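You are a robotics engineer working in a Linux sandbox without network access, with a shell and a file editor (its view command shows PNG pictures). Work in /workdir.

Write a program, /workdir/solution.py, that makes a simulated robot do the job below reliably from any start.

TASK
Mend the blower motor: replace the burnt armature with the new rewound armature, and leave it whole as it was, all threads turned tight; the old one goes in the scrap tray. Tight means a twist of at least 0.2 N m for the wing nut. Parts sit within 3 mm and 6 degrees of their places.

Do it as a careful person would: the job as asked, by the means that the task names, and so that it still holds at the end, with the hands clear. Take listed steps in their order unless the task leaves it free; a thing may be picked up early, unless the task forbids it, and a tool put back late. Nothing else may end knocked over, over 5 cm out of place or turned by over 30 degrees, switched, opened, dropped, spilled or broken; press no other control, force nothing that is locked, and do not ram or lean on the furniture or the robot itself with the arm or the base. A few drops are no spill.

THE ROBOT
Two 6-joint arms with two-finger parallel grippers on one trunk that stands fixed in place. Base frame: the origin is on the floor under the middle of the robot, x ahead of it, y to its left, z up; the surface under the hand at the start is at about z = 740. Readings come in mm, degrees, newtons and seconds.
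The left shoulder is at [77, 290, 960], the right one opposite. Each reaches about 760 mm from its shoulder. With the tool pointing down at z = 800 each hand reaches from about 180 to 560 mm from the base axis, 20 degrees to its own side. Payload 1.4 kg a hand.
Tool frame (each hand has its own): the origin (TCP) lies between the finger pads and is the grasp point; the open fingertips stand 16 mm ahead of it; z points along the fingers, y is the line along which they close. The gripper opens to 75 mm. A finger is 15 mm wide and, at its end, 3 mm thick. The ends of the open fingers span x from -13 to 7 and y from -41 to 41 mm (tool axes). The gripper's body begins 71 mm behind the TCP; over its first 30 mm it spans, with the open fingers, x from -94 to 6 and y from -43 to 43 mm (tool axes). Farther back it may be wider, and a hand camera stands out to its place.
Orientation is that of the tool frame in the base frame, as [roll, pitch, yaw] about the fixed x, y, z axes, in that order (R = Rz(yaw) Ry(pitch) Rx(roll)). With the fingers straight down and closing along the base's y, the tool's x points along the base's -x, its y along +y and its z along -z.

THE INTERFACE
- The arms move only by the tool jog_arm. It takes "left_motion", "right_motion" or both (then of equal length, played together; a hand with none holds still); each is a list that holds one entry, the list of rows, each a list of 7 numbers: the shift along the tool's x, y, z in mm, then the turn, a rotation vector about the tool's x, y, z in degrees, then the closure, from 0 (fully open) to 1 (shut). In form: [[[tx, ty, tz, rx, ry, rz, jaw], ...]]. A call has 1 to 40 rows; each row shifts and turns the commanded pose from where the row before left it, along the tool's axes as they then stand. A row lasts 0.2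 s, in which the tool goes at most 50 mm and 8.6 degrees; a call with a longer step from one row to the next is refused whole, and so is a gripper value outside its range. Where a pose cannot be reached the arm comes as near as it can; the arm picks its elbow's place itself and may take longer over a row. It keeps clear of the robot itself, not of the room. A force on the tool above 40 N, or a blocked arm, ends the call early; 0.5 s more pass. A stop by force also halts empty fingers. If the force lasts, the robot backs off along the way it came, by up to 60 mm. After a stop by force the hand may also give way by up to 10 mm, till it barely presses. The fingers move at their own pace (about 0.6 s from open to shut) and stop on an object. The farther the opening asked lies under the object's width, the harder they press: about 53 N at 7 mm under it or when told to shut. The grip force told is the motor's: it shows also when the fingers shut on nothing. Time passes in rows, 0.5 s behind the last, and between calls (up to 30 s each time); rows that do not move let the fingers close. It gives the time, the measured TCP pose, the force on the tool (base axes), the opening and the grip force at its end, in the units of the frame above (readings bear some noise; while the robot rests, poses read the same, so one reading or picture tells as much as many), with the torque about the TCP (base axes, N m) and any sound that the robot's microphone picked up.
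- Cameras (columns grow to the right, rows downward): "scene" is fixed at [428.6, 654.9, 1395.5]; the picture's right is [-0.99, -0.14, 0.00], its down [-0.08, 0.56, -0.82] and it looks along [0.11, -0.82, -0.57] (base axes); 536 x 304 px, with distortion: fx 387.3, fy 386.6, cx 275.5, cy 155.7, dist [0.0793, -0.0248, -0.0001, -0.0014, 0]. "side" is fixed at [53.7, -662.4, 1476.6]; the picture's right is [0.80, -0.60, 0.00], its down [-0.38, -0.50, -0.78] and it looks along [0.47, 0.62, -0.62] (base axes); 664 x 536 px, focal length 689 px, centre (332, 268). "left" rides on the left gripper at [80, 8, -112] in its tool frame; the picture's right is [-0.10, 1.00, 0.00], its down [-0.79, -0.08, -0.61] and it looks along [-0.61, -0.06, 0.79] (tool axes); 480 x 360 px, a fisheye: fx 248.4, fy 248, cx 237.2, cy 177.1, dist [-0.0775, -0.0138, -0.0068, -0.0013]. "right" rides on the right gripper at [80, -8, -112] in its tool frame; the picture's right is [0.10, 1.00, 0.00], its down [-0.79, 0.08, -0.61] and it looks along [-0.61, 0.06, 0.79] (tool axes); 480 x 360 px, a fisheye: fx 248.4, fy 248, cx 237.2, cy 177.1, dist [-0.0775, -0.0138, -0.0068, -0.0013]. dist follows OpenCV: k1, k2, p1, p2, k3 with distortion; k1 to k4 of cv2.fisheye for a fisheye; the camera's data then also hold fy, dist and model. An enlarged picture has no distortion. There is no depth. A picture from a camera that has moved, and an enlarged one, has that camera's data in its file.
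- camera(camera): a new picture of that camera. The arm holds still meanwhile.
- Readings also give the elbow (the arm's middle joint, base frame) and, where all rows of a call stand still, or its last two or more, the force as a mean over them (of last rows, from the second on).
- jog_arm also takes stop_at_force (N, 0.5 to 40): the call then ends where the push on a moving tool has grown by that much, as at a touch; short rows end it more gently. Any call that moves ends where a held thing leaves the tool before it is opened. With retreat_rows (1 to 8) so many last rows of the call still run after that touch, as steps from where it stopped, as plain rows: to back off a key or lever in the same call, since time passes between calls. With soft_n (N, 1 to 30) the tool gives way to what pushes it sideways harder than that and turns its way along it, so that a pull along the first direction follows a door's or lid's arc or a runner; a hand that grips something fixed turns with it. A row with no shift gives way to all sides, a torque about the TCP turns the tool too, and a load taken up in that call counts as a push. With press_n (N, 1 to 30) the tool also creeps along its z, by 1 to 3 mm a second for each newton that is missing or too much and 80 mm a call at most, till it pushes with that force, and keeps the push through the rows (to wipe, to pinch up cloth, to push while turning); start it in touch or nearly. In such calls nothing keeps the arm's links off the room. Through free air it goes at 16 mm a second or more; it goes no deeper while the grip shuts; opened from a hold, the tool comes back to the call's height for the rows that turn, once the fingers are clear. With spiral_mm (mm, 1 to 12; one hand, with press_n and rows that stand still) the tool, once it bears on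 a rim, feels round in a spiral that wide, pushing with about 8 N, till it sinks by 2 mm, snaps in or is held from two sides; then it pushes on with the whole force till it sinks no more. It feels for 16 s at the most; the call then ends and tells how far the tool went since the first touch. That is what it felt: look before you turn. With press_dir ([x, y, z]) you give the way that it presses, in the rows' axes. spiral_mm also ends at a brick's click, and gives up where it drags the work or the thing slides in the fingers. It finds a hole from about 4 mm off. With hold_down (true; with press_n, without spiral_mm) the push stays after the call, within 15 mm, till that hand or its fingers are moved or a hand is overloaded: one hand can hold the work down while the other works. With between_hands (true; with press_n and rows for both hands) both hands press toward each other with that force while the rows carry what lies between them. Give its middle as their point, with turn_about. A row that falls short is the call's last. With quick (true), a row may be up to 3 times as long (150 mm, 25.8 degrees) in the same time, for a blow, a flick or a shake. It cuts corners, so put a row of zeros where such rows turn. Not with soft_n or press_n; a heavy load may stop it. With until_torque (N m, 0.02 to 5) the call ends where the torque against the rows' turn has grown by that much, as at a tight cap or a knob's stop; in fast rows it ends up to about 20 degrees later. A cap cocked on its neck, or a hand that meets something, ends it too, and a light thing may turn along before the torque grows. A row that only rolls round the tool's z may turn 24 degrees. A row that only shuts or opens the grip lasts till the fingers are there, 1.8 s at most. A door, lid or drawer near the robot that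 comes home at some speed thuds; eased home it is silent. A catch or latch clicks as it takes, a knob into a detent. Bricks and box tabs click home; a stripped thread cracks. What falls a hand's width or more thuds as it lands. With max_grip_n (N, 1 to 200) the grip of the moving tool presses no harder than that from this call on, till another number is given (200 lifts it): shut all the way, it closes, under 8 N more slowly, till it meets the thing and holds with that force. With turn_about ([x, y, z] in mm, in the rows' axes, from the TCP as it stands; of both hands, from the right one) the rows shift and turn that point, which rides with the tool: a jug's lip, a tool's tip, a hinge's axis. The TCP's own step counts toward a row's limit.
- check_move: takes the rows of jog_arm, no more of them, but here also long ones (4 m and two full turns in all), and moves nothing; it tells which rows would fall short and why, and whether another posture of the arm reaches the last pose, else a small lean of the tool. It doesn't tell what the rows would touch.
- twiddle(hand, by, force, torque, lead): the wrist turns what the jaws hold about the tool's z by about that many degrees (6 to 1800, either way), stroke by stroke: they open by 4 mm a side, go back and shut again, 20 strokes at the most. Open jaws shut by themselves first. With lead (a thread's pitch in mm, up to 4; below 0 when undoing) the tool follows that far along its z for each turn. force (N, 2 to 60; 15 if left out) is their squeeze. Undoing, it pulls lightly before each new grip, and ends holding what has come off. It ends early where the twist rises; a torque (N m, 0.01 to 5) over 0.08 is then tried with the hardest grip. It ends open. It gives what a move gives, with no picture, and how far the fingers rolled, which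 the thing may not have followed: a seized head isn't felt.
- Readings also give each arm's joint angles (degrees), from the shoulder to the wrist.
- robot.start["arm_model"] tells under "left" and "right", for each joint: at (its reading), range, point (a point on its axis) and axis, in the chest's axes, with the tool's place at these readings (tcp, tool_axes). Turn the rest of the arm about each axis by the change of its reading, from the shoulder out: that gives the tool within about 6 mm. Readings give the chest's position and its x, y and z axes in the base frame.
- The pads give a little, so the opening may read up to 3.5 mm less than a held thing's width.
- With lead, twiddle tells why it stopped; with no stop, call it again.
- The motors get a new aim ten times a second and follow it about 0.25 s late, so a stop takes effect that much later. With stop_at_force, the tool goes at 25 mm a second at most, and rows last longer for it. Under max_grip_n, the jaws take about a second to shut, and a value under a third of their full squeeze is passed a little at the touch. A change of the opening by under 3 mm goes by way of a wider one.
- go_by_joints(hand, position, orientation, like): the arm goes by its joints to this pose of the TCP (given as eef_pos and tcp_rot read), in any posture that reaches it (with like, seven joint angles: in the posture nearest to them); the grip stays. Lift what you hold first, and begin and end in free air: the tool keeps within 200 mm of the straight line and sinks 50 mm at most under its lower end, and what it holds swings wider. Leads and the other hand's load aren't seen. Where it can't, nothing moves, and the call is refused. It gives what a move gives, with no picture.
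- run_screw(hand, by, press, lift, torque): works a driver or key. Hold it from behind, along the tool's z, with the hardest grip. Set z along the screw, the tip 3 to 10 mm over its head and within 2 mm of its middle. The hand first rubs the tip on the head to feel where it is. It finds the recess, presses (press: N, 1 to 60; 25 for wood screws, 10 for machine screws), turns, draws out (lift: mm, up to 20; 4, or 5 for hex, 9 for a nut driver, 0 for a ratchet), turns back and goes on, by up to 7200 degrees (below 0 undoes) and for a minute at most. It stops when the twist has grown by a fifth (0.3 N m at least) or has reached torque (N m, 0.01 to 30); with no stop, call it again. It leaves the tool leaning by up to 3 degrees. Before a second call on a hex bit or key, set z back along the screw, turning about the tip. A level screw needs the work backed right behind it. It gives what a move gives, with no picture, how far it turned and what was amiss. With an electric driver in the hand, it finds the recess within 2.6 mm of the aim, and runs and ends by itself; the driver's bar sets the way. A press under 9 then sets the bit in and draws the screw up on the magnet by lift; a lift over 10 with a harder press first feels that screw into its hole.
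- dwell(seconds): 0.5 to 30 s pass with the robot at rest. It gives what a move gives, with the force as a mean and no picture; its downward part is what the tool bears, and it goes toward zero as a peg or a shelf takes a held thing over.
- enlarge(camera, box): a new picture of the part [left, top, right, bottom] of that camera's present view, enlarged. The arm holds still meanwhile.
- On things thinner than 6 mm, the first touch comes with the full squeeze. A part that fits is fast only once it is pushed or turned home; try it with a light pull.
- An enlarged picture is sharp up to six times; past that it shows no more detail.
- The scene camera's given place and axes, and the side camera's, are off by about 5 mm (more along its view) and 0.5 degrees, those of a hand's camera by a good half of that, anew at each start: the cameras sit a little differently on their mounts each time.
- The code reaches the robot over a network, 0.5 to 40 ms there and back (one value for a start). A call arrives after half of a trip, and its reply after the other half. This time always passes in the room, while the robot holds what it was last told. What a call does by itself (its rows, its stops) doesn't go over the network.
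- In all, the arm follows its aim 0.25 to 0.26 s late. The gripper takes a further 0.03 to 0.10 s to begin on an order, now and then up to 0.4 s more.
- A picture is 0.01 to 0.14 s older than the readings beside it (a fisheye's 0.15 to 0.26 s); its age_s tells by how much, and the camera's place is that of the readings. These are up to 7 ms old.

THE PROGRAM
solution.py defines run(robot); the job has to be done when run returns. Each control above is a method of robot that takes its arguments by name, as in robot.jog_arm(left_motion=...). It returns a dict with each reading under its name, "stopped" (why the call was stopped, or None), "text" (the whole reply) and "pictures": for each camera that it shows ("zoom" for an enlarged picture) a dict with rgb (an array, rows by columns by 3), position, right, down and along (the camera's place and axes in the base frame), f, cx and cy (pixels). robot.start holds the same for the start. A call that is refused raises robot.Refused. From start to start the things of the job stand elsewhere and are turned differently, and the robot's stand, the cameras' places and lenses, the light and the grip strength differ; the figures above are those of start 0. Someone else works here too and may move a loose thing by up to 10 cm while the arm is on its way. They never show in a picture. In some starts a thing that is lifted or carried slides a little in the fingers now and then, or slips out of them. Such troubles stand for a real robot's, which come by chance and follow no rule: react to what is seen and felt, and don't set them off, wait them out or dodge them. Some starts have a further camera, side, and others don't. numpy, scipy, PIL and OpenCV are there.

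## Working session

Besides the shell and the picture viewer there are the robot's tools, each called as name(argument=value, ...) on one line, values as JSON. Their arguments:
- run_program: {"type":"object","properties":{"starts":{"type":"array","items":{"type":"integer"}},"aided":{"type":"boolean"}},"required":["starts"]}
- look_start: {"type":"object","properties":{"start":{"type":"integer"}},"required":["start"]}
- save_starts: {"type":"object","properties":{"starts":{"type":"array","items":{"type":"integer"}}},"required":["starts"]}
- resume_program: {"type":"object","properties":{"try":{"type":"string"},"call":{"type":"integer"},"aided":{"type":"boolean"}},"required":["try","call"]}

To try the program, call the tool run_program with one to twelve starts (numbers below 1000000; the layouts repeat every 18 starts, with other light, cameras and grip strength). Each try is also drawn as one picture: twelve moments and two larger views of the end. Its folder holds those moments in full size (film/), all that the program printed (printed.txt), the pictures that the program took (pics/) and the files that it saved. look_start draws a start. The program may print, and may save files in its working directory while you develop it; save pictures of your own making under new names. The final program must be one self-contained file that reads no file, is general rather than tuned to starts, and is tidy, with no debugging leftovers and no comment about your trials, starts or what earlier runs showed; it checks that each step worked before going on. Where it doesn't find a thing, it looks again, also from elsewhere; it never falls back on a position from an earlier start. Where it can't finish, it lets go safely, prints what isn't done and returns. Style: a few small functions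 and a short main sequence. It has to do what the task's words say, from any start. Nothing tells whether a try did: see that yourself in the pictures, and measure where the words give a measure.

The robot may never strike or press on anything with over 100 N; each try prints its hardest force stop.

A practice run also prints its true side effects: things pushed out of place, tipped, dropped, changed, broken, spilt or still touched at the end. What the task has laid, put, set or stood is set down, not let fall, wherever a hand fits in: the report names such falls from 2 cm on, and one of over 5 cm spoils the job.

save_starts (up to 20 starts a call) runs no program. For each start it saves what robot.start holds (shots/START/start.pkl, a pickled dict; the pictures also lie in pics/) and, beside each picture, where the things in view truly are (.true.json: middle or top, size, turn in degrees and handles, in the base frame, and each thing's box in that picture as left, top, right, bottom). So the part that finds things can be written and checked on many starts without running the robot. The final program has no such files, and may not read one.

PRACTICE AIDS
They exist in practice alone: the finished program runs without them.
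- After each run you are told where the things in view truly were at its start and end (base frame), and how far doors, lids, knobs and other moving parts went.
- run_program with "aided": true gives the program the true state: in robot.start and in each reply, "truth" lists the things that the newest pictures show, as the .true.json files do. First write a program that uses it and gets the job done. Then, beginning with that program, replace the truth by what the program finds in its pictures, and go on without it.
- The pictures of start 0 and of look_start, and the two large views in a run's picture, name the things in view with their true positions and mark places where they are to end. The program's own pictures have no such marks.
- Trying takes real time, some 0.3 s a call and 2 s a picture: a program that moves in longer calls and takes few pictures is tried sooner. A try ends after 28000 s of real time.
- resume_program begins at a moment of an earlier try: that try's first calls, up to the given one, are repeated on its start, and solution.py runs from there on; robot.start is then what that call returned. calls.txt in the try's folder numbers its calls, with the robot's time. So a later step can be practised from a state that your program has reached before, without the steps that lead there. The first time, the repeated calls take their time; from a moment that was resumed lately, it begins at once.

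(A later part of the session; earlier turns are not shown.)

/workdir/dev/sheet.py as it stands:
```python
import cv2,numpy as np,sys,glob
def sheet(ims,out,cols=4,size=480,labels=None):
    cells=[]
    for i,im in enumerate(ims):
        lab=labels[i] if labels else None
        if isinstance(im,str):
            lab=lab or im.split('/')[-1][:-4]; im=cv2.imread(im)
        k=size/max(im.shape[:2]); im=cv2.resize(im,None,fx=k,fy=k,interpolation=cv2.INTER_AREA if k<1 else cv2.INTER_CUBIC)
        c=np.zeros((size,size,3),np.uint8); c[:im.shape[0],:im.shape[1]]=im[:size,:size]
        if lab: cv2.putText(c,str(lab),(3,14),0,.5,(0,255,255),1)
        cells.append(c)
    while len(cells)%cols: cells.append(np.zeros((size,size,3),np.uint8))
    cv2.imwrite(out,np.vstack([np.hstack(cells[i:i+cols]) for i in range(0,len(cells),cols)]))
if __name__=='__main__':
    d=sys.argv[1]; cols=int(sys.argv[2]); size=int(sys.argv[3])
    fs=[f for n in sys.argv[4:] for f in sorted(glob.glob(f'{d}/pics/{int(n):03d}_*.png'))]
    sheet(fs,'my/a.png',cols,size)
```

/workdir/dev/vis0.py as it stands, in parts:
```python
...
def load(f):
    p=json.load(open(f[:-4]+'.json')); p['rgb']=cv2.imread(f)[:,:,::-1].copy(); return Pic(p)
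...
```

```bash
cd /workdir; cat dev/vis0.py; cat dev/geo0.py; cat dev/fing1.py
```

```text
import numpy as np, cv2, json
from scipy.spatial import ConvexHull
from scipy.spatial.transform import Rotation as Rot
inv=np.linalg.inv
def frame(R=np.eye(3), p=(0,0,0)):
    T=np.eye(4); T[:3,:3]=R; T[:3,3]=p; return T
def nudge(v): return frame(Rot.from_rotvec(np.radians(v[3:6])).as_matrix(), v[:3])
def apply(T,P): return P@T[:3,:3].T+T[:3,3]
def rod(r,z0,z1,x=0,y=0,n=32,r1=None,turn=0):
    a=np.arange(n)*2*np.pi/n+np.radians(turn)
    return np.vstack([np.c_[x+k*np.cos(a),y+k*np.sin(a),np.full(n,z)] for k,z in ((r,z0),(r if r1 is None else r1,z1))])
def box(x0,x1,y0,y1,z0,z1): return np.array([(x,y,z) for x in (x0,x1) for y in (y0,y1) for z in (z0,z1)],float)
class Shape:
    def __init__(s,pieces):
        s.verts=np.vstack([p for _,p in pieces]); s.planes=[]; s.stuff=[k for k,_ in pieces]; rows=[]; base=0
        for i,(_,pts) in enumerate(pieces):
            h=ConvexHull(pts); s.planes.append(np.unique(h.equations.round(5),axis=0))
            for f,near in enumerate(h.neighbors):
                for j,g in enumerate(near):
                    n,m=h.equations[f,:3],h.equations[g,:3]
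                    if g>f and n@m<0.9999:
                        a,b=np.delete(h.simplices[f],j); rows.append([base+a,base+b,i,*n,*m])
            base+=len(pts)
        rows=np.array(rows); s.a,s.b,s.piece=rows[:,:3].astype(int).T; s.n,s.m=rows[:,3:6],rows[:,6:9]
        s.sharp=(s.n*s.m).sum(1)<0.8
    def hides(s,eye,pts,margin=None):
        out=np.zeros(len(pts),bool); d=pts-eye
        for i,pl in enumerate(s.planes):
            gap=-(pl[:,:3]@eye+pl[:,3])[None]+(-0.15 if margin is None else margin(i))
            rate=d@pl[:,:3].T
            with np.errstate(all='ignore'): t=gap/rate
            out|=np.where(rate<0,t,0).max(1)<np.minimum(np.where(rate>0,t,1).min(1),1)
        return out
    def outline(s,eye,step):
        A,B=s.verts[s.a],s.verts[s.b]; v=eye-A
        f,g=(v*s.n).sum(1)>0,(v*s.m).sum(1)>0
        e=np.flatnonzero((f!=g)|(f&s.sharp))
        L=np.linalg.norm(B[e]-A[e],axis=1); cum=np.cumsum(L); at=np.arange(step/2,cum[-1],step)
        k=np.searchsorted(cum,at); u=1-(cum[k]-at)/L[k]; e=e[k]
        P=A[e]+u[:,None]*(B[e]-A[e]); own=s.piece[e]; st=np.array(s.stuff)
        keep=~s.hides(eye,P,lambda i:np.where((own!=i)&(st[own]==st[i]),0.1,-0.15)[:,None])
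        e,u=e[keep],u[keep]
        return e,u,(f!=g)[e]
    def points(s,e,u,verts=None):
        V=s.verts if verts is None else verts
        A,B=V[s.a[e]],V[s.b[e]]; D=B-A
        return A+u[:,None]*D, D/np.linalg.norm(D,axis=1)[:,None]
class Pic:
    def __init__(s,p):
        s.p=p; s.rgb=p['rgb']; s.T=frame(Rot.from_matrix(np.array([p['right'],p['down'],p['along']]).T).as_matrix(),p['position'])
        s.f=np.array([p['f'],p.get('fy',p['f'])]); s.c=np.array([p['cx'],p['cy']]); s.model=p.get('model'); s.k=p.get('dist')
        s.img=cv2.GaussianBlur(np.sqrt(s.rgb.astype(np.float32)+8),(0,0),0.8)
    def project(s,P):
        xy=P[:,:2]/np.maximum(P[:,2:],1e-3); r=np.linalg.norm(xy,axis=1)[:,None]+1e-9
        if s.model=='fisheye':
            t=np.arctan(r); k=s.k; xy=xy/r*t*(1+k[0]*t**2+k[1]*t**4+k[2]*t**6+k[3]*t**8)
        elif s.model=='radial':
            k=s.k; x,y=xy[:,:1],xy[:,1:]
            xy=xy*(1+k[0]*r**2+k[1]*r**4+k[4]*r**6)+np.hstack([2*k[2]*x*y+k[3]*(r*r+2*x*x),k[2]*(r*r+2*y*y)+2*k[3]*x*y])
        return xy*s.f+s.c-0.5
def load(f):
    p=json.load(open(f[:-4]+'.json')); p['rgb']=cv2.imread(f)[:,:,::-1].copy(); return Pic(p)
def normals(pic,P,D):
    uv=pic.project(P); t=pic.project(P+0.1*D)-uv; t/=np.linalg.norm(t,axis=1)[:,None]+1e-12
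    return uv,np.c_[-t[:,1],t[:,0]]
def profile(pic,uv,n,R):
    o=np.arange(-R-1,R+2,dtype=np.float32); t=np.c_[n[:,1],-n[:,0]]; acc=0
    for k in(-1.5,0,1.5):
        q=(uv[:,None]+k*t[:,None]+o[None,:,None]*n[:,None]).astype(np.float32)
        acc=acc+cv2.remap(pic.img,q[...,0],q[...,1],cv2.INTER_LINEAR,borderMode=cv2.BORDER_REPLICATE)/3
    return np.linalg.norm(acc[:,2:]-acc[:,:-2],axis=2)
def match(pic,uv,n,R):
    g=profile(pic,uv,n,R); o=np.arange(-R,R+1)
    peak=(g[:,1:-1]>=g[:,2:])&(g[:,1:-1]>g[:,:-2])
    sc=np.sqrt(g[:,1:-1])*np.exp(-0.5*(o[1:-1]/(0.7*R))**2)*peak
    j=sc.argmax(1)+1; i=np.arange(len(g)); a,b,c=g[i,j-1],g[i,j],g[i,j+1]
    off=o[j]+np.clip(0.5*(a-c)/(a-2*b+c-1e-9),-1,1)
    return uv+off[:,None]*n, np.clip((b-0.25)/0.6,0,1)*peak.any(1)
def visible(pic,items,k,step_px=4):
    sh,T=items[k]; eye=inv(T)[:3,3]
    dist=np.linalg.norm(apply(T,sh.verts.mean(0)[None]))
    e,u,sil=sh.outline(eye,step_px*dist/pic.f[0]); P,D=sh.points(e,u); Pc=apply(T,P)
    uv=pic.project(Pc); h,w=pic.rgb.shape[:2]
    keep=(uv>3).all(1)&(uv<[w-4,h-4]).all(1)&(Pc[:,2]>10)
    for j,(o,To) in enumerate(items):
        if j!=k and keep.any(): keep[keep]=~o.hides(inv(To)[:3,3],apply(inv(To),Pc[keep]))
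    return e[keep],u[keep]
def draw(pic,items,scale=2,skip=()):
    im=cv2.resize(pic.rgb[:,:,::-1],None,fx=scale,fy=scale,interpolation=cv2.INTER_CUBIC)
    for k,(sh,T) in enumerate(items):
        if k in skip: continue
        e,u=visible(pic,items,k,3); uv=(pic.project(apply(T,sh.points(e,u)[0]))+0.5)*scale-0.5
        for p in uv: cv2.circle(im,(int(p[0]*8),int(p[1]*8)),6,[(0,255,0),(255,0,255),(255,255,0),(0,0,255),(0,255,255)][k%5],-1,cv2.LINE_AA,3)
    return im
def nudges(V):
    T=np.tile(np.eye(4),(len(V),1,1)); T[:,:3,:3]=Rot.from_rotvec(np.radians(V[:,3:])).as_matrix(); T[:,:3,3]=V[:,:3]; return T
def edge_maps(pic):
    gx,gy=cv2.Sobel(pic.img,-1,1,0)/8,cv2.Sobel(pic.img,-1,0,1)/8
    a,b,c=(gx*gx).sum(2),(gx*gy).sum(2),(gy*gy).sum(2)
    th=0.5*np.arctan2(2*b,a-c); mag=np.sqrt(a+c)
    e=cv2.Canny((1000*mag*np.cos(th)).astype(np.int16),(1000*mag*np.sin(th)).astype(np.int16),200,400,L2gradient=True)>0
    return np.array([cv2.distanceTransform((~(e&(np.cos(2*(th-k*np.pi/12))>np.cos(np.radians(30))))).astype(np.uint8),cv2.DIST_L2,3) for k in range(12)])
def coarse(pic,items,k,sig,pivot,rng=np.random.default_rng(0),N=1500,extra=None):
    sh,T=items[k]; e,u=visible(pic,items,k,6); P,D=sh.points(e,u); P=apply(T,P); D=D@T[:3,:3].T
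    sel=rng.permutation(len(P))[:250]; P,D=P[sel]-pivot,D[sel]
    _,n=normals(pic,P+pivot,D); b=np.round(np.arctan2(n[:,1],n[:,0])/np.pi*12).astype(int)%12
    M=edge_maps(pic); h,w=M.shape[1:]
    V=rng.normal(size=(2*N,6))*sig
    for it,s in enumerate((12,9,6,4,3,2.5,2)):
        H=nudges(V); Q=P@H[:,:3,:3].transpose(0,2,1)+H[:,None,:3,3]+pivot
        uv=pic.project(Q.reshape(-1,3)).reshape(len(V),-1,2).round().astype(int)
        d=M[b,uv[...,1].clip(0,h-1),uv[...,0].clip(0,w-1)]
        sc=(1/(1+(d/s)**2)).mean(1); top=V[np.argsort(-sc)[:30]]
        V=np.vstack([top,top[rng.integers(0,30,N)]+rng.normal(size=(N,6))*sig*0.35*0.7**it])
    return frame(p=pivot)@nudge(top[0])@frame(p=-pivot)
def refine(pic,items,k,Rs=(12,8,6,4,4,3)):
    items=list(items); sh,T=items[k]
    for R in Rs:
        items[k]=(sh,T); e,u=visible(pic,items,k); P,D=sh.points(e,u); Pc=apply(T,P); c=Pc.mean(0)
        uv,n=normals(pic,Pc,D@T[:3,:3].T); q,w=match(pic,uv,n,R)
        J=np.array([((pic.project(apply(nudge(v),Pc-c)+c)-uv)*n).sum(1)/0.01 for v in np.eye(6)*0.01]).T
        r=((q-uv)*n).sum(1); x=np.zeros(6)
        for _ in range(6):
            W=w/(1+((r-J@x)/(R/5))**2); x=np.linalg.solve(J.T@(J*W[:,None])+np.eye(6)*0.3,J.T@(W*r))
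        T=frame(p=c)@nudge(x)@frame(p=-c)@T
    return T,np.mean(w*(abs(r-J@x)<1.5))
from vis0 import *
D0=dict(px=50,py=68,pz=6,bx=40,by=58,br=4.6,bz=9,cr=29,ci=26,cz=58,pr=6,ex=8,ey=54,e0=52,e1=57,lx0=-48,lx1=-33,ly=31,
 wb=9,re=11,rc=14.5,b0=91,b1=99,ur=10,u1=107,kx=6,k0=15,k1=31,kz=75,nr=6.5,n1=107.5,wt=1.5,
 w0=5,w1=11,w1z=102,w2=16,w2z=108,w3z=115,w4=11,w4z=117,w5z=107,sr=4,s1=122,sr2=3,st=108,
 ar=22.5,a0=15,a1=50,mr=12,m0=62,m1=78,qr=6,q1=81)
def motor(d):
    g=type('o',(),d); P=[('blue',box(-g.px,g.px,-g.py,g.py,0,g.pz)),('label',box(g.lx0,g.lx1,-g.ly,g.ly,g.pz-1,g.pz+.3)),('cup',rod(g.cr,g.pz,g.cz,n=48))]
    P+=[('dark',rod(g.ci,g.cz-1,g.cz+0.3,n=48))]
    for s in(-1,1):
        P+=[('post',rod(g.pr,g.pz,g.b0,0,46*s)),('cup',box(-g.ex,g.ex,s*27,s*g.ey,g.e0,g.e1))]
        for t in(-1,1): P+=[('bolt',rod(g.br,g.pz,g.bz,g.bx*t,g.by*s,n=6,turn=30))]
    P+=[('bridge',box(-g.wb,g.wb,-46,46,g.b0,g.b1)),('bridge',rod(g.rc,g.b0,g.b1)),('brass',rod(g.ur,g.b1,g.u1)),('shaft',rod(g.sr,g.b1,g.s1))]
    P+=[('com',rod(g.mr,g.m0+10,g.m1+10))]
    for s in(-1,1):
        P+=[('bridge',rod(g.re,g.b0,g.b1,0,46*s)),('brush',box(-g.kx,g.kx,s*g.k0,s*g.k1,g.kz,g.b0)),('brass',rod(g.nr,g.b1,g.n1,0,46*s))]
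        for t in(-1,1):
            P+=[('brass',np.array([(x,46*s+t*y,z) for x in(-g.wt,g.wt) for y,z in((g.w0,100),(g.w1,g.w1z),(g.w2,g.w2z),(g.w2,g.w3z),(g.w4,g.w4z),(g.w0,g.w5z))]))]
    return P
if __name__=='__main__':
    import sys,glob
    from sheet import sheet
    sh=Shape(motor(D0)); M=frame(p=(497,70,740))
    fs=['runs/004_start0/pics/%03d_zoom.png'%i for i in(3,4,13,21,27)]+['runs/003_start0/pics/041_zoom.png']
    sheet([draw(p,[(sh,inv(p.T)@M)]) for p in map(load,fs)],'my/a.png',3,660)
from vis0 import *
from bundle import bundle
from sheet import sheet
import pickle
np.set_printoptions(precision=2,suppress=True,linewidth=170)
F0=dict(t0=2.2,zk=-8,t1=6.5,t2=27,zb=-60,g0=0,g1=0,g2=1.5,xb=-5.5,sl=0.9,xf=6.5,zt=16)
def fingers(d,o):
    g=type('o',(),d); P=[]
    L=[(g.zt,g.g0,g.t0),(g.zk,g.g1,g.t1),(g.zb,g.g2,g.t2)]
    for s in(-1,1):
        for a in(L[:2],L[1:]):
            P.append(('f%d'%s,np.array([(x,s*(o/2+y),z) for z,y0,y1 in a for x,y in((g.xf,y0),(g.xf,y1),(g.xb-g.sl*(16-z),y0),(g.xb-g.sl*(16-z),y0+2))])))
    return P
X0={'left':frame(Rot.from_rotvec(np.radians([-28.42,-31.36,91.78])).as_matrix(),(80,8,-112))}
m=np.diag([1,-1,1,1.]); X0['right']=m@X0['left']@np.diag([-1,1,1,1.])
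body=Shape([('f',box(-94,8,-60,60,-120,-52))])
if __name__=='__main__':
  views=[]
  for s in(2,3,13):
    st,log,_=pickle.load(open(f'runs/008_start{s}/log.pkl','rb'))
    for h in('left','right'):
        pics=[]
        for l in log[:6]:
            if l['side']==h: p=Pic(l['pic']); p.arg=(l['o'],); pics.append(p)
        T=inv(X0[h]); sh=Shape(fingers(F0,*pics[1].arg)); occ=[(body,T)]
        T=coarse(pics[1],[(sh,T)]+occ,0,np.array([2,2,2,.5,.5,.5]),T[:3,3])@T
        views.append(dict(pics=pics,T=T,occ=occ,h=h))
  F=bundle(fingers,F0,views,'t0 zk t1 t2 g0 g1 g2 xb sl'.split(),Rs=(8,8,6,5,4,4,3,3),pose_prior=3)
  for v in views:
    E=inv(X0[v['h']]@v['T']); print(v['h'],inv(v['T'])[:3,3],np.degrees(Rot.from_matrix(E[:3,:3]).as_rotvec()),E[:3,3])
  sheet([draw(p,[(Shape(fingers(F,*p.arg)),v['T'])]+v['occ'],skip=[1]) for v in (views[0],views[3]) for p in v['pics']],'my/a.png',3,660)
```

View /workdir/start0/pics/000_scene.png

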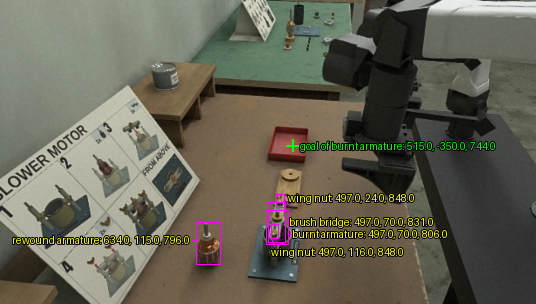

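View /workdir/start0/pics/000_side.png

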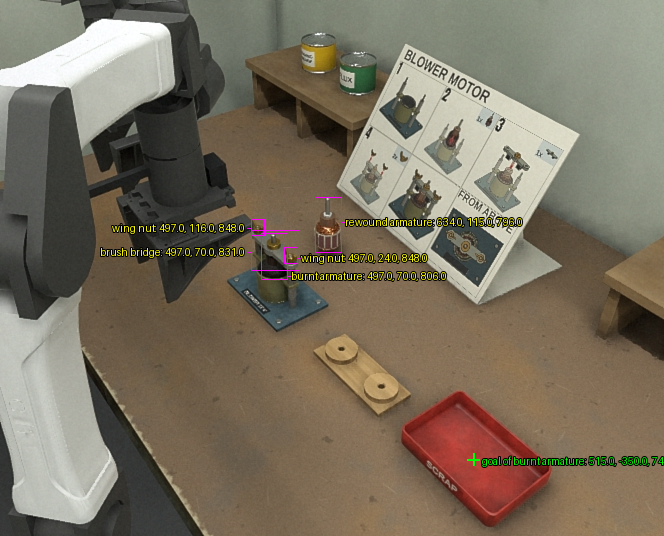

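```bash
cd /workdir; cat dev/err5.py; cat dev/geo2.py dev/geo3.py; cat dev/bundle.py dev/sheet.py; cat solution.py | sed -n 36,100p; python3 -c "
import pickle
d=pickle.load(open('my/poses1.pkl','rb'))
print(type(d)); 
for x in d:
    if isinstance(x,dict) and 'px' in x: print({k:round(float(v),2) for k,v in x.items()})
"; cat shots/0/pics/*scene*.true.json 2>/dev/null | head -120 | tr -d '\n ' ; ls shots/0 shots/0/pics; ls runs
```

```text
from vis0 import *
from kin import *
np.set_printoptions(precision=2,suppress=True,linewidth=170)
out=pickle.load(open('my/obs4.pkl','rb'))
def jac(k,q):
    T=np.eye(4); P=[];A=[]
    for p,a,d in zip(k.pt,k.ax,np.radians(q-k.at)):
        P.append(T[:3,:3]@p+T[:3,3]); A.append(T[:3,:3]@a)
        R=Rot.from_rotvec(a*d).as_matrix(); T=T@frame(R,p-R@p)
    T=T@k.T0; P,A=np.array(P),np.array(A)
    J=np.vstack([np.cross(A,T[:3,3]-P).T*np.pi/180,A.T])
    w=(T@[-45,0,-140,1])[:3]
    masses=[(P[2],1.,1),(P[3],1.,2),(w,1.,5)]
    tau=np.array([sum(m*np.cross(c-P[j],[0,0,-1])@A[j] for c,m,up in masses if j<=up) for j in range(6)])/1000*9.8
    return T,J,tau
def feats(k,q,qc,use):
    T,J,tau=jac(k,q); R=T[:3,:3]; Z=np.zeros((3,3))
    F=dict(off=(J,2),base=(np.eye(6),np.array([5,5,5,2,2,2])),tool=(np.block([[R,Z],[Z,R]]),np.array([2,2,2,1,1,1])),grav=((J*tau)[:,1:],np.array([.2,.2,.5,.5,.5])),
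      back=(J*np.sign(qc-q),.15),rot=(np.vstack([np.zeros((3,6)),J[3:]]),2),gain=(J*(q-[20,35,80,50,90,0])/57,.5))
    return np.hstack([F[u][0]*F[u][1] for u in use])
for use in (['base'],['off','base'],['off','base','tool'],['off','base','tool','grav'],['off','base','tool','grav','back'],['off','base','tool','grav','rot'],['off','base','tool','grav','gain'],['off','base','tool','grav','rot','back'],['off','base','tool','grav','rot','gain','back']):
  print(use)
  for s,(st,X,obs) in out.items():
    k=Kin(st,'left'); A=[];b=[]; w=np.array([1,1,1,5,5,5.])/.4
    for l,Tt,_ in obs:
        q=k.ik(l['T'],np.array(l['q'])[IDX])[0]; qc=k.ik(l['cmd'],q)[0]
        A.append(feats(k,q,qc,use)*w[:,None]); b.append(w*np.r_[Tt[:3,3]-l['T'][:3,3],np.degrees(Rot.from_matrix(Tt[:3,:3]@l['T'][:3,:3].T).as_rotvec())])
    res=[]
    for i in range(len(A)):
        a=np.vstack(A[:i]+A[i+1:]); y=np.concatenate(b[:i]+b[i+1:]); x=np.linalg.solve(a.T@a+np.eye(a.shape[1]),a.T@y); res.append((b[i]-A[i]@x)/w)
    print('   ',s,np.sqrt(np.mean(np.square(res),0)),np.abs(res).max(0))
from geo0 import *
from bundle import bundle
import pickle,time
from sheet import sheet
D0.update(px=52,py=72,bx=42,by=62,lx0=-48,lx1=-34,ly=35,cz=56,wb=10,bz=8.5)
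fing=Shape([('f',np.array([(x,s*y,z) for x,y,z in[(8,36,17),(8,42,17),(-14,36,17),(-14,42,17),(8,36,-71),(8,75,-71),(-94,36,-71),(-94,75,-71)]])) for s in(-1,1)]+[('f',box(-94,8,-60,60,-120,-68))])
CAM=frame(np.array([[-0.10,1,0],[-.79,-.08,-.61],[-.61,-.06,.79]]).T,(80,8,-112))
more={'runs/004_start0/pics/013_zoom.png':[14,15,16],'runs/004_start0/pics/021_zoom.png':[22],'runs/004_start0/pics/027_zoom.png':[28],'runs/004_start0/pics/003_zoom.png':[4],'runs/003_start0/pics/041_zoom.png':[42]}
views=[]
for f,T,hand in pickle.load(open('my/poses0.pkl','rb')):
    if f.endswith('004_zoom.png'): continue
    views.append(dict(f=f,pics=[load(f)]+[load(f[:-12]+'%03d_zoom.png'%i) for i in more.get(f,[])],T=T,occ=[(fing,inv(CAM))] if hand else []))
free=[k for k in D0 if k not in 'b1 ar a0 a1 qr q1 sr2 st'.split()]
D=bundle(motor,D0,views,free)
sh=Shape(motor(D))
pickle.dump((D,[(v['f'],v['T']) for v in views]),open('my/poses1.pkl','wb'))
sheet([draw(views[i]['pics'][j],[(sh,views[i]['T'])]) for i,j in[(0,1),(1,0),(1,1),(1,2),(2,1),(3,1)]],'my/a.png',3,660)
from vis0 import *
from bundle import bundle
from fing1 import fingers,X0,body,F0
from sheet import sheet
import pickle
A0=dict(sr=4,ar=22.5,a0=20,a1=50,mr=13.5,m0=60,m1=76.5,qr=7,q1=80,wr=21,w1=61,wq=16,top=111.3)
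def arma(d):
    g=type('o',(),d)
    return [('shaft',rod(g.sr,0,g.top)),('core',rod(g.ar,g.a0,g.a1,n=48)),('com',rod(g.mr,g.m0-5,g.m1)),('collar',rod(g.qr,g.m1,g.q1)),('wind',np.vstack([rod(g.wr,g.a1,g.a1+4),rod(g.wq,g.w1-.1,g.w1)])),('wind',np.vstack([rod(g.wr,g.a0-4,g.a0),rod(g.wq,g.a0-11,g.a0-10)]))]
R0=dict(x=27,y=68,z=8,dr=24,dz=19,dy=36,hr=6,hi=4.6)
def rest(d):
    g=type('o',(),d); P=[('w',box(-g.x,g.x,-g.y,g.y,0,g.z))]
    for s in(-1,1): P+=[('d',rod(g.dr,g.z,g.dz,0,s*g.dy,n=48)),('h',rod(g.hr,g.dz-1,g.dz+.2,0,s*g.dy))]
    return P
if __name__=='__main__':
  fs=Shape(fingers({**F0,**dict(t0=2.75, zk=-9.36, t1=7.34, t2=28.68, g0=-0.30, g1=0.67, g2=4.10, xb=-5.82, sl=0.90)},75)); occ=[(fs,inv(X0['left'])),(body,inv(X0['left']))]
  views=[]; A=frame(p=(634,114.5,740))
  for f,hand in [('runs/004_start0/pics/005_zoom.png',0),('runs/002_start0/pics/002_zoom.png',0),('runs/004_start0/pics/035_zoom.png',1),('runs/004_start0/pics/041_zoom.png',1),('runs/003_start0/pics/042_zoom.png',1),('runs/004_start0/pics/021_zoom.png',1)]:
    p=load(f); T=inv(p.T)@A; sh=Shape(arma(A0)); o=occ if hand else []; best=(0,)
    for i in range(3):
        T1=coarse(p,[(sh,T)]+o,0,np.array([10,10,8,2,2,2])*(1 if hand else .3),apply(T,np.array([[0,0,50.]]))[0])@T
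        T1,q=refine(p,[(sh,T1)]+o,0)
        if q>best[0]: best=(q,T1)
    views.append(dict(pics=[p],T=best[1],occ=o,keep=lambda sh,e,u:sh.piece[e]<4))
  D=bundle(arma,A0,views,'a0 a1 mr m1 qr q1 ar'.split(),pose_prior=3)
  ims=[draw(v['pics'][0],[(Shape(arma(D)),v['T'])]) for v in views]
  views=[]
  for f in ['runs/004_start0/pics/006_zoom.png','runs/002_start0/pics/003_zoom.png']:
    p=load(f); C=p.T.copy(); C[:3,3]+=[0,-3.1,-.8]; C[:3,:3]=Rot.from_rotvec(np.radians([.04,-.17,.08])).as_matrix()@C[:3,:3]; sh=Shape(rest(R0))
    from scipy.optimize import least_squares
    def back(uv,z):
        d=C[:3,:3]@np.r_[(np.array(uv)-p.c)/p.f,1]; return C[:3,3]+d*(z-C[2,3])/d[2]
    if '002' in f:
        for z in(746,748,750): print(z,[back(uv,z).round(1) for uv in[(233,50),(55,146),(420,500),(605,390)]])
        for z in(756,758,760): print(z,[back(uv,z).round(1) for uv in[(213,132),(437,343),(122,138),(305,138)]])
  p=load('runs/004_start0/pics/007_zoom.png'); ims.append(p.rgb[:,:,::-1])
  sheet(ims,'my/a.png',4,490)
from vis0 import *
def bundle(make,D,views,free,Rs=(8,6,5,4,4,3,3),pose_prior=0.3):
    """views: list of dict(pics=[Pic], T=cam<-part, occ=[...])"""
    D=dict(D); nf=len(free)
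    for R in Rs:
        cache={}
        def get(arg):
            if arg not in cache: cache[arg]=Shape(make(D,*arg)),[np.vstack([p for _,p in make({**D,k:D[k]+0.01},*arg)]) for k in free]
            return cache[arg]
        Js,rs,ws=[],[],[]
        for i,v in enumerate(views):
            T=v['T']; c=v['c']=apply(T,get(getattr(v['pics'][0],'arg',()))[0].verts.mean(0)[None])[0]
            for pic in v['pics']:
                sh,dV=get(getattr(pic,'arg',())); e,u=visible(pic,[(sh,T)]+v['occ'],0)
                if 'keep' in v: m=v['keep'](sh,e,u); e,u=e[m],u[m]
                if not len(e): continue
                P,Dr=sh.points(e,u); Pc=apply(T,P)
                uv,n=normals(pic,Pc,Dr@T[:3,:3].T); k=max(1,pic.f[0]/np.linalg.norm(c)/4); q,w=match(pic,uv,n,int(round(R*k)))
                J=np.zeros((len(e),nf+6*len(views)))
                for j in range(nf): J[:,j]=((pic.project(apply(T,sh.points(e,u,dV[j])[0]))-uv)*n).sum(1)/0.01
                for j,x in enumerate(np.eye(6)*0.01): J[:,nf+6*i+j]=((pic.project(apply(nudge(x),Pc-c)+c)-uv)*n).sum(1)/0.01
                Js.append(J/k); rs.append(((q-uv)*n).sum(1)/k); ws.append(w)
        J,r,w=np.vstack(Js),np.concatenate(rs),np.concatenate(ws); x=np.zeros(J.shape[1])
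        for _ in range(6):
            W=w/(1+((r-J@x)/(R/4))**2); H=J.T@(J*W[:,None])+np.eye(len(x))*pose_prior; x=np.linalg.solve(H,J.T@(W*r))
        for j,k in enumerate(free): D[k]+=x[j]
        for i,v in enumerate(views): v['T']=frame(p=v['c'])@nudge(x[nf+6*i:nf+6*i+6])@frame(p=-v['c'])@v['T']
        print(R,np.mean(w*(abs(r-J@x)<1.5)).round(3),np.median(abs(r-J@x)).round(3))
    sd=np.sqrt(np.diag(inv(H)))
    print(', '.join(f'{k}={D[k]:.2f}' for j,k in enumerate(free))); print('weak',[k for j,k in enumerate(free) if sd[j]>0.15])
    return D
import cv2,numpy as np,sys,glob
def sheet(ims,out,cols=4,size=480,labels=None):
    cells=[]
    for i,im in enumerate(ims):
        lab=labels[i] if labels else None
        if isinstance(im,str):
            lab=lab or im.split('/')[-1][:-4]; im=cv2.imread(im)
        k=size/max(im.shape[:2]); im=cv2.resize(im,None,fx=k,fy=k,interpolation=cv2.INTER_AREA if k<1 else cv2.INTER_CUBIC)
        c=np.zeros((size,size,3),np.uint8); c[:im.shape[0],:im.shape[1]]=im[:size,:size]
        if lab: cv2.putText(c,str(lab),(3,14),0,.5,(0,255,255),1)
        cells.append(c)
    while len(cells)%cols: cells.append(np.zeros((size,size,3),np.uint8))
    cv2.imwrite(out,np.vstack([np.hstack(cells[i:i+cols]) for i in range(0,len(cells),cols)]))
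if __name__=='__main__':
    d=sys.argv[1]; cols=int(sys.argv[2]); size=int(sys.argv[3])
    fs=[f for n in sys.argv[4:] for f in sorted(glob.glob(f'{d}/pics/{int(n):03d}_*.png'))]
    sheet(fs,'my/a.png',cols,size)
        print(tag, "t", r["t"], "pos", s.T[:3,3], "err", s.T[:3,3]-s.cmd[:3,3], rv(s.T[:3,:3] @ s.cmd[:3,:3].T), "F", r[h+"_force"], "M", r[h+"_ft_torque"], "open", r[h+"_opening"], r[h+"_grasp_force"], "q", r[h+"_joint angles"], r["stopped"])
def run(robot):
    L = Arm(robot, "left"); R = Arm(robot, "right")
    log=[]; moves=[]
    tr={t["name"]:t for t in robot.start["truth"]["things"]} if isinstance(robot.start["truth"],dict) else {t["name"]:t for t in robot.start["truth"]}
    m=np.array(tr["brush bridge"]["centre"])*[1,1,0]
    def shot(A, box, tag):
        r = robot.enlarge(camera=A.side, box=box)
        log.append(dict(tag=tag,side=A.side,T=A.T.copy(),cmd=A.cmd.copy(),q=A.r[A.side+"_joint angles"],o=A.r[A.side+"_opening"],pic=r["pictures"]["zoom"],m=m))
    L.go(pose((300,300,960),0,0)); R.go(pose((300,-300,960),0,0))
    for j in (0.8,0.4,0):
        for A in (L,R):
            A.play([A.cmd]*4, jaw=j); shot(A,[130,100,350,320],"fingers")
    az=np.degrees(np.arctan2(m[1]-300,m[0]-60))
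    L.go(pose(m+(-70,0,960),az,25))
    for d,yaw,lean in [((-20,0,915),0,25),((0,46,890),0,15),((0,46,890),-90,15),((0,46,890),-45,15),((0,46,890),90,15),((0,46,890),45,15),((0,46,890),0,15),((0,-46,890),0,18),((0,-46,890),-85,18),((0,-46,890),0,18),((0,-46,890),85,18),((0,0,890),0,18),((0,0,940),0,25),((0,0,890),0,25)]:
        L.go(pose(m+d,az+yaw,lean)); L.play([L.cmd]*2); L.show(str((d,yaw,lean))); shot(L,[130,0,350,220],"motor")
    for ax in (2,0,1):
        for s in [2]*5+[-2]*7+[2]*2:
            T=L.cmd.copy(); T[ax,3]+=s; L.play([T,T]); L.show(f"{ax} {s}"); moves.append((L.cmd.copy(),L.T.copy(),L.r["left_joint angles"],L.r["left_force"]))
    pickle.dump((robot.start,log,moves), open("log.pkl","wb"))
<class 'tuple'>
{'px': 49.47, 'py': 74.47, 'pz': 7.04, 'bx': 38.33, 'by': 62.95, 'br': 4.45, 'bz': 9.69, 'cr': 30.71, 'ci': 28.4, 'cz': 56.46, 'pr': 6.49, 'ex': 8.98, 'ey': 54.03, 'e0': 51.66, 'e1': 56.19, 'lx0': -47.9, 'lx1': -34.0, 'ly': 34.95, 'wb': 10.6, 're': 11.39, 'rc': 15.07, 'b0': 90.96, 'b1': 99.0, 'ur': 10.94, 'u1': 106.49, 'kx': 6.56, 'k0': 14.48, 'k1': 33.95, 'kz': 74.97, 'nr': 7.11, 'n1': 107.51, 'wt': 1.64, 'w0': 3.22, 'w1': 11.7, 'w1z': 104.06, 'w2': 15.56, 'w2z': 109.46, 'w3z': 115.67, 'w4': 10.99, 'w4z': 116.54, 'w5z': 103.22, 'sr': 3.98, 's1': 120.72, 'sr2': 3.0, 'st': 108.0, 'ar': 22.5, 'a0': 15.0, 'a1': 50.0, 'mr': 13.5, 'm0': 59.9, 'm1': 79.64, 'qr': 6.0, 'q1': 81.0}
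{"time_s":0.0,"things":[{"name":"rewoundarmature","centre":[634.0,115.0,796.0],"size":[45.0,45.0,112.0],"yaw":174.0,"tilt":0,"foot_top_z":[740.0,852.0],"box":[196,222,220,264]},{"name":"brushbridge","centre":[497.0,70.0,831.0],"size":[114.0,29.0,32.0],"yaw":-90.0,"tilt":0,"foot_top_z":[815.0,847.0],"box":[268,202,285,242]},{"name":"wingnut","centre":[497.0,116.0,848.0],"size":[32.0,13.0,18.0],"yaw":-90.0,"tilt":0,"foot_top_z":[839.0,857.0],"box":[271,224,278,238]},{"name":"wingnut","centre":[497.0,24.0,848.0],"size":[32.0,13.0,18.0],"yaw":-90.0,"tilt":0,"foot_top_z":[839.0,857.0],"box":[276,194,284,207]},{"name":"burntarmature","centre":[497.0,70.0,806.0],"size":[45.0,45.0,112.0],"yaw":-90.0,"tilt":0,"foot_top_z":[750.0,862.0],"box":[266,210,288,244]},{"name":"scrap","top":[515.0,-350.0,744.0],"size":[154.0,104.0],"yaw":-90.0}]}shots/0:
pics
start.pkl

shots/0/pics:
000_left.json
000_left.png
000_left.true.json
000_right.json
000_right.png
000_right.true.json
000_scene.json
000_scene.png
000_scene.true.json
000_side.json
000_side.png
000_side.true.json
002_start0
003_start0
004_start0
006_start0
007_start0
008_start1
008_start13
008_start2
008_start3
```

```bash
cd /workdir; python3 -c "
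import pickle,numpy as np
st=pickle.load(open('shots/0/start.pkl','rb'))
print(st.keys()); print(st['arm_model']); print(st['text'][:1500])
for k,p in st['pictures'].items(): print(k,{a:b for a,b in p.items() if a!='rgb'})
"; cat runs/008_start2/calls.txt | head -30; ls runs/008_start2 runs/008_start2/film
```

```text
dict_keys(['stopped', 'text', 't', 'left_eef_pos', 'left_tcp_rot', 'left_force', 'left_ft_torque', 'left_opening', 'left_grasp_force', 'left_joint angles', 'left_elbow', 'right_eef_pos', 'right_tcp_rot', 'right_force', 'right_ft_torque', 'right_opening', 'right_grasp_force', 'right_joint angles', 'right_elbow', 'chest position', 'chest axes', 'pictures', 'arm_model'])
{'left': {'at': [28.97, 12.31, 0.0, 83.64, 84.11, 89.62, 28.76], 'range': [[-148.0, 173.0], [-88.0, 118.0], [0.0, 0.0], [2.0, 175.0], [-88.0, 88.0], [2.0, 178.0], [-118.0, 118.0]], 'point': [[60.0, 300.0, -40.9], [77.5, 290.3, 0.0], [77.5, 290.3, 0.0], [126.7, 263.0, 257.9], [345.4, 142.0, 292.2], [379.9, 122.9, 218.2], [345.2, 141.9, 182.9]], 'axis': [[0.0, 0.0, -1.0], [0.4843, 0.8749, 0.0], [0.0, 0.0, 0.0], [0.4843, 0.8749, 0.0], [0.4843, 0.8749, 0.0], [0.8749, -0.4843, -0.001], [0.0041, 0.0053, 1.0]], 'slides': [False, False, False, False, False, False, False], 'tcp': [300.6, 141.3, 52.1], 'tool_axes': [[-1.0, 0.0036, 0.0041], [0.0036, 1.0, -0.0054], [-0.0041, -0.0053, -1.0]]}, 'right': {'at': [40.6, 9.9, 0.0, 86.58, 83.58, 90.1, 40.28], 'range': [[-148.0, 173.0], [-88.0, 118.0], [0.0, 0.0], [2.0, 175.0], [-88.0, 88.0], [2.0, 178.0], [-118.0, 118.0]], 'point': [[60.0, -300.0, -40.9], [75.2, -287.0, 0.0], [75.2, -287.0, 0.0], [109.6, -257.4, 260.1], [299.6, -94.6, 292.0], [329.6, -69.0, 218.0], [299.6, -94.7, 182.7]], 'axis': [[0.0, 0.0, 1.0], [-0.6507, 0.7593, 0.0], [0.0, 0.0, 0.0], [-0.6507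, 0.7593, 0.0], [-0.6507, 0.7593, 0.0], [-0.7593, -0.6507, 0.0011], [0.0003, -0.002, -1.0]], 'slides': [False, False, False, False, False, False, False], 'tcp': [255.6, -95.3, 51.7], 'tool_axes': [[-1.0, -0.0055, -0.0003], [-0.0055, 1.0, -0.002], [0.0003, -0.002, -1.0]]}}
t: 0.0
left_eef_pos: [300.6, 141.5, 1012.0]
left_tcp_rot: [-179.7, -0.2, 179.8]
left_force: [0.1, 0.9, -1.3]
left_ft_torque: [-0.01, 0.0, 0.02]
left_opening: 75.0
left_grasp_force: 0.0
left_joint angles: [29.0, 12.3, 0.0, 83.6, 84.1, 89.6, 28.8]
left_elbow: [126.9, 263.1, 1218.0]
right_eef_pos: [255.8, -95.2, 1011.8]
right_tcp_rot: [-179.9, 0.0, -179.7]
right_force: [-1.1, 0.6, 0.1]
right_ft_torque: [0.03, -0.02, -0.04]
right_opening: 75.0
right_grasp_force: 0.0
right_joint angles: [40.6, 9.9, 0.0, 86.6, 83.6, 90.1, 40.3]
right_elbow: [110.1, -257.1, 1220.1]
chest position: [-0.1, 0.0, 960.0]
chest axes: [[1.0, 0.0004, 0.0], [-0.0004, 1.0, 0.0], [0.0, 0.0, 1.0]]
scene {'position': array([ 428.6,  654.9, 1395.5]), 'right': array([-0.9906, -0.1369,  0.    ]), 'down': array([-0.0776,  0.5611, -0.8241]), 'along': array([ 0.1128, -0.8163, -0.5665]), 'f': 387.3, 'cx': 275.5, 'cy': 155.7, 'fy': 386.6, 'dist': array([ 0.0793, -0.0248, -0.0001, -0.0014,  0.    ]), 'model': 'radial', 'age_s': 0.043}
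right {'position': array([ 175. , -103.1, 1124.5]), 'right': array([-0.1033,  0.9946, -0.0016]), 'down': array([0.7865, 0.0826, 0.612 ]), 'along': array([ 0.6089,  0.062 , -0.7908]), 'f': 248.4, 'cx': 237.2, 'cy': 177.1, 'fy': 248.0, 'dist': array([-0.0775, -0.0138, -0.0068, -0.0013]), 'model': 'fisheye', 'age_s': 0.228}
left {'position': array([ 221. ,  152.3, 1123.7]), 'right': array([ 0.1007,  0.9949, -0.005 ]), 'down': array([ 0.7894, -0.0769,  0.6091]), 'along': array([ 0.6057, -0.0653, -0.793 ]), 'f': 248.4, 'cx': 237.2, 'cy': 177.1, 'fy': 248.0, 'dist': array([-0.0775, -0.0138, -0.0068, -0.0013]), 'model': 'fisheye', 'age_s': 0.223}
side {'position': array([  53.7, -662.4, 1476.6]), 'right': array([ 0.7977, -0.603 ,  0.    ]), 'down': array([-0.3767, -0.4983, -0.7809]), 'along': array([ 0.4709,  0.623 , -0.6246]), 'f': 688.7, 'cx': 332.0, 'cy': 268.0, 'age_s': 0.03}
1 2.0 s jog_arm
2 4.5 s jog_arm
3 6.3 s jog_arm
4 6.3 s enlarge
5 8.5 s jog_arm
6 8.5 s enlarge
7 10.0 s jog_arm
8 10.1 s enlarge
9 11.6 s jog_arm
10 11.6 s enlarge
11 13.2 s jog_arm
12 13.2 s enlarge
13 14.8 s jog_arm
14 14.8 s enlarge
15 17.6 s jog_arm
16 18.7 s jog_arm
17 19.6 s jog_arm
18 19.6 s enlarge
19 20.8 s jog_arm
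20 21.7 s jog_arm
21 21.8 s enlarge
22 25.0 s jog_arm
23 26.0 s jog_arm
24 26.0 s enlarge
25 28.0 s jog_arm
26 28.9 s jog_arm
27 28.9 s enlarge
28 33.5 s jog_arm
29 34.4 s jog_arm
30 34.5 s enlarge
runs/008_start2:
calls.txt
film
film.png
log.pkl
pics
printed.txt
solution.py

runs/008_start2/film:
00_0s.png
01_12s.png
02_18s.png
03_33s.png
04_40s.png
05_51s.png
06_58s.png
07_70s.png
08_75s.png
09_87s.png
10_92s.png
11_103s.png
```

```bash
cd /workdir; python3 dev/sheet.py runs/008_start2 3 620 18 21 24 27 30 33; ls runs/008_start2/pics | head -60 | tr '\n' ' '; cp my/a.png my/b.png; python3 dev/sheet.py runs/004_start0 3 620 3 4 5 6 7 8 9; ls runs/004_start0/pics/*.png | tr '\n' ' '
```

```text
000_left.json 000_left.png 000_right.json 000_right.png 000_scene.json 000_scene.png 000_side.json 000_side.png 005_zoom.json 005_zoom.png 007_zoom.json 007_zoom.png 009_zoom.json 009_zoom.png 012_zoom.json 012_zoom.png 014_zoom.json 014_zoom.png 016_zoom.json 016_zoom.png 021_zoom.json 021_zoom.png 024_zoom.json 024_zoom.png 028_zoom.json 028_zoom.png 031_zoom.json 031_zoom.png 035_zoom.json 035_zoom.png 038_zoom.json 038_zoom.png 042_zoom.json 042_zoom.png 045_zoom.json 045_zoom.png 049_zoom.json 049_zoom.png 053_zoom.json 053_zoom.png 056_zoom.json 056_zoom.png 060_zoom.json 060_zoom.png 063_zoom.json 063_zoom.png 066_zoom.json 066_zoom.png runs/004_start0/pics/000_left.png runs/004_start0/pics/000_right.png runs/004_start0/pics/000_scene.png runs/004_start0/pics/000_side.png runs/004_start0/pics/003_zoom.png runs/004_start0/pics/004_zoom.png runs/004_start0/pics/005_zoom.png runs/004_start0/pics/006_zoom.png runs/004_start0/pics/007_zoom.png runs/004_start0/pics/012_left.png runs/004_start0/pics/013_zoom.png runs/004_start0/pics/014_zoom.png runs/004_start0/pics/015_zoom.png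 runs/004_start0/pics/016_zoom.png runs/004_start0/pics/020_left.png runs/004_start0/pics/021_zoom.png runs/004_start0/pics/022_zoom.png runs/004_start0/pics/026_left.png runs/004_start0/pics/027_zoom.png runs/004_start0/pics/028_zoom.png runs/004_start0/pics/034_left.png runs/004_start0/pics/035_zoom.png runs/004_start0/pics/040_zoom.png runs/004_start0/pics/041_zoom.png runs/004_start0/pics/043_zoom.png runs/004_start0/pics/044_zoom.png runs/004_start0/pics/047_zoom.png runs/004_start0/pics/048_zoom.png runs/004_start0/pics/050_zoom.png runs/004_start0/pics/051_zoom.png 
```

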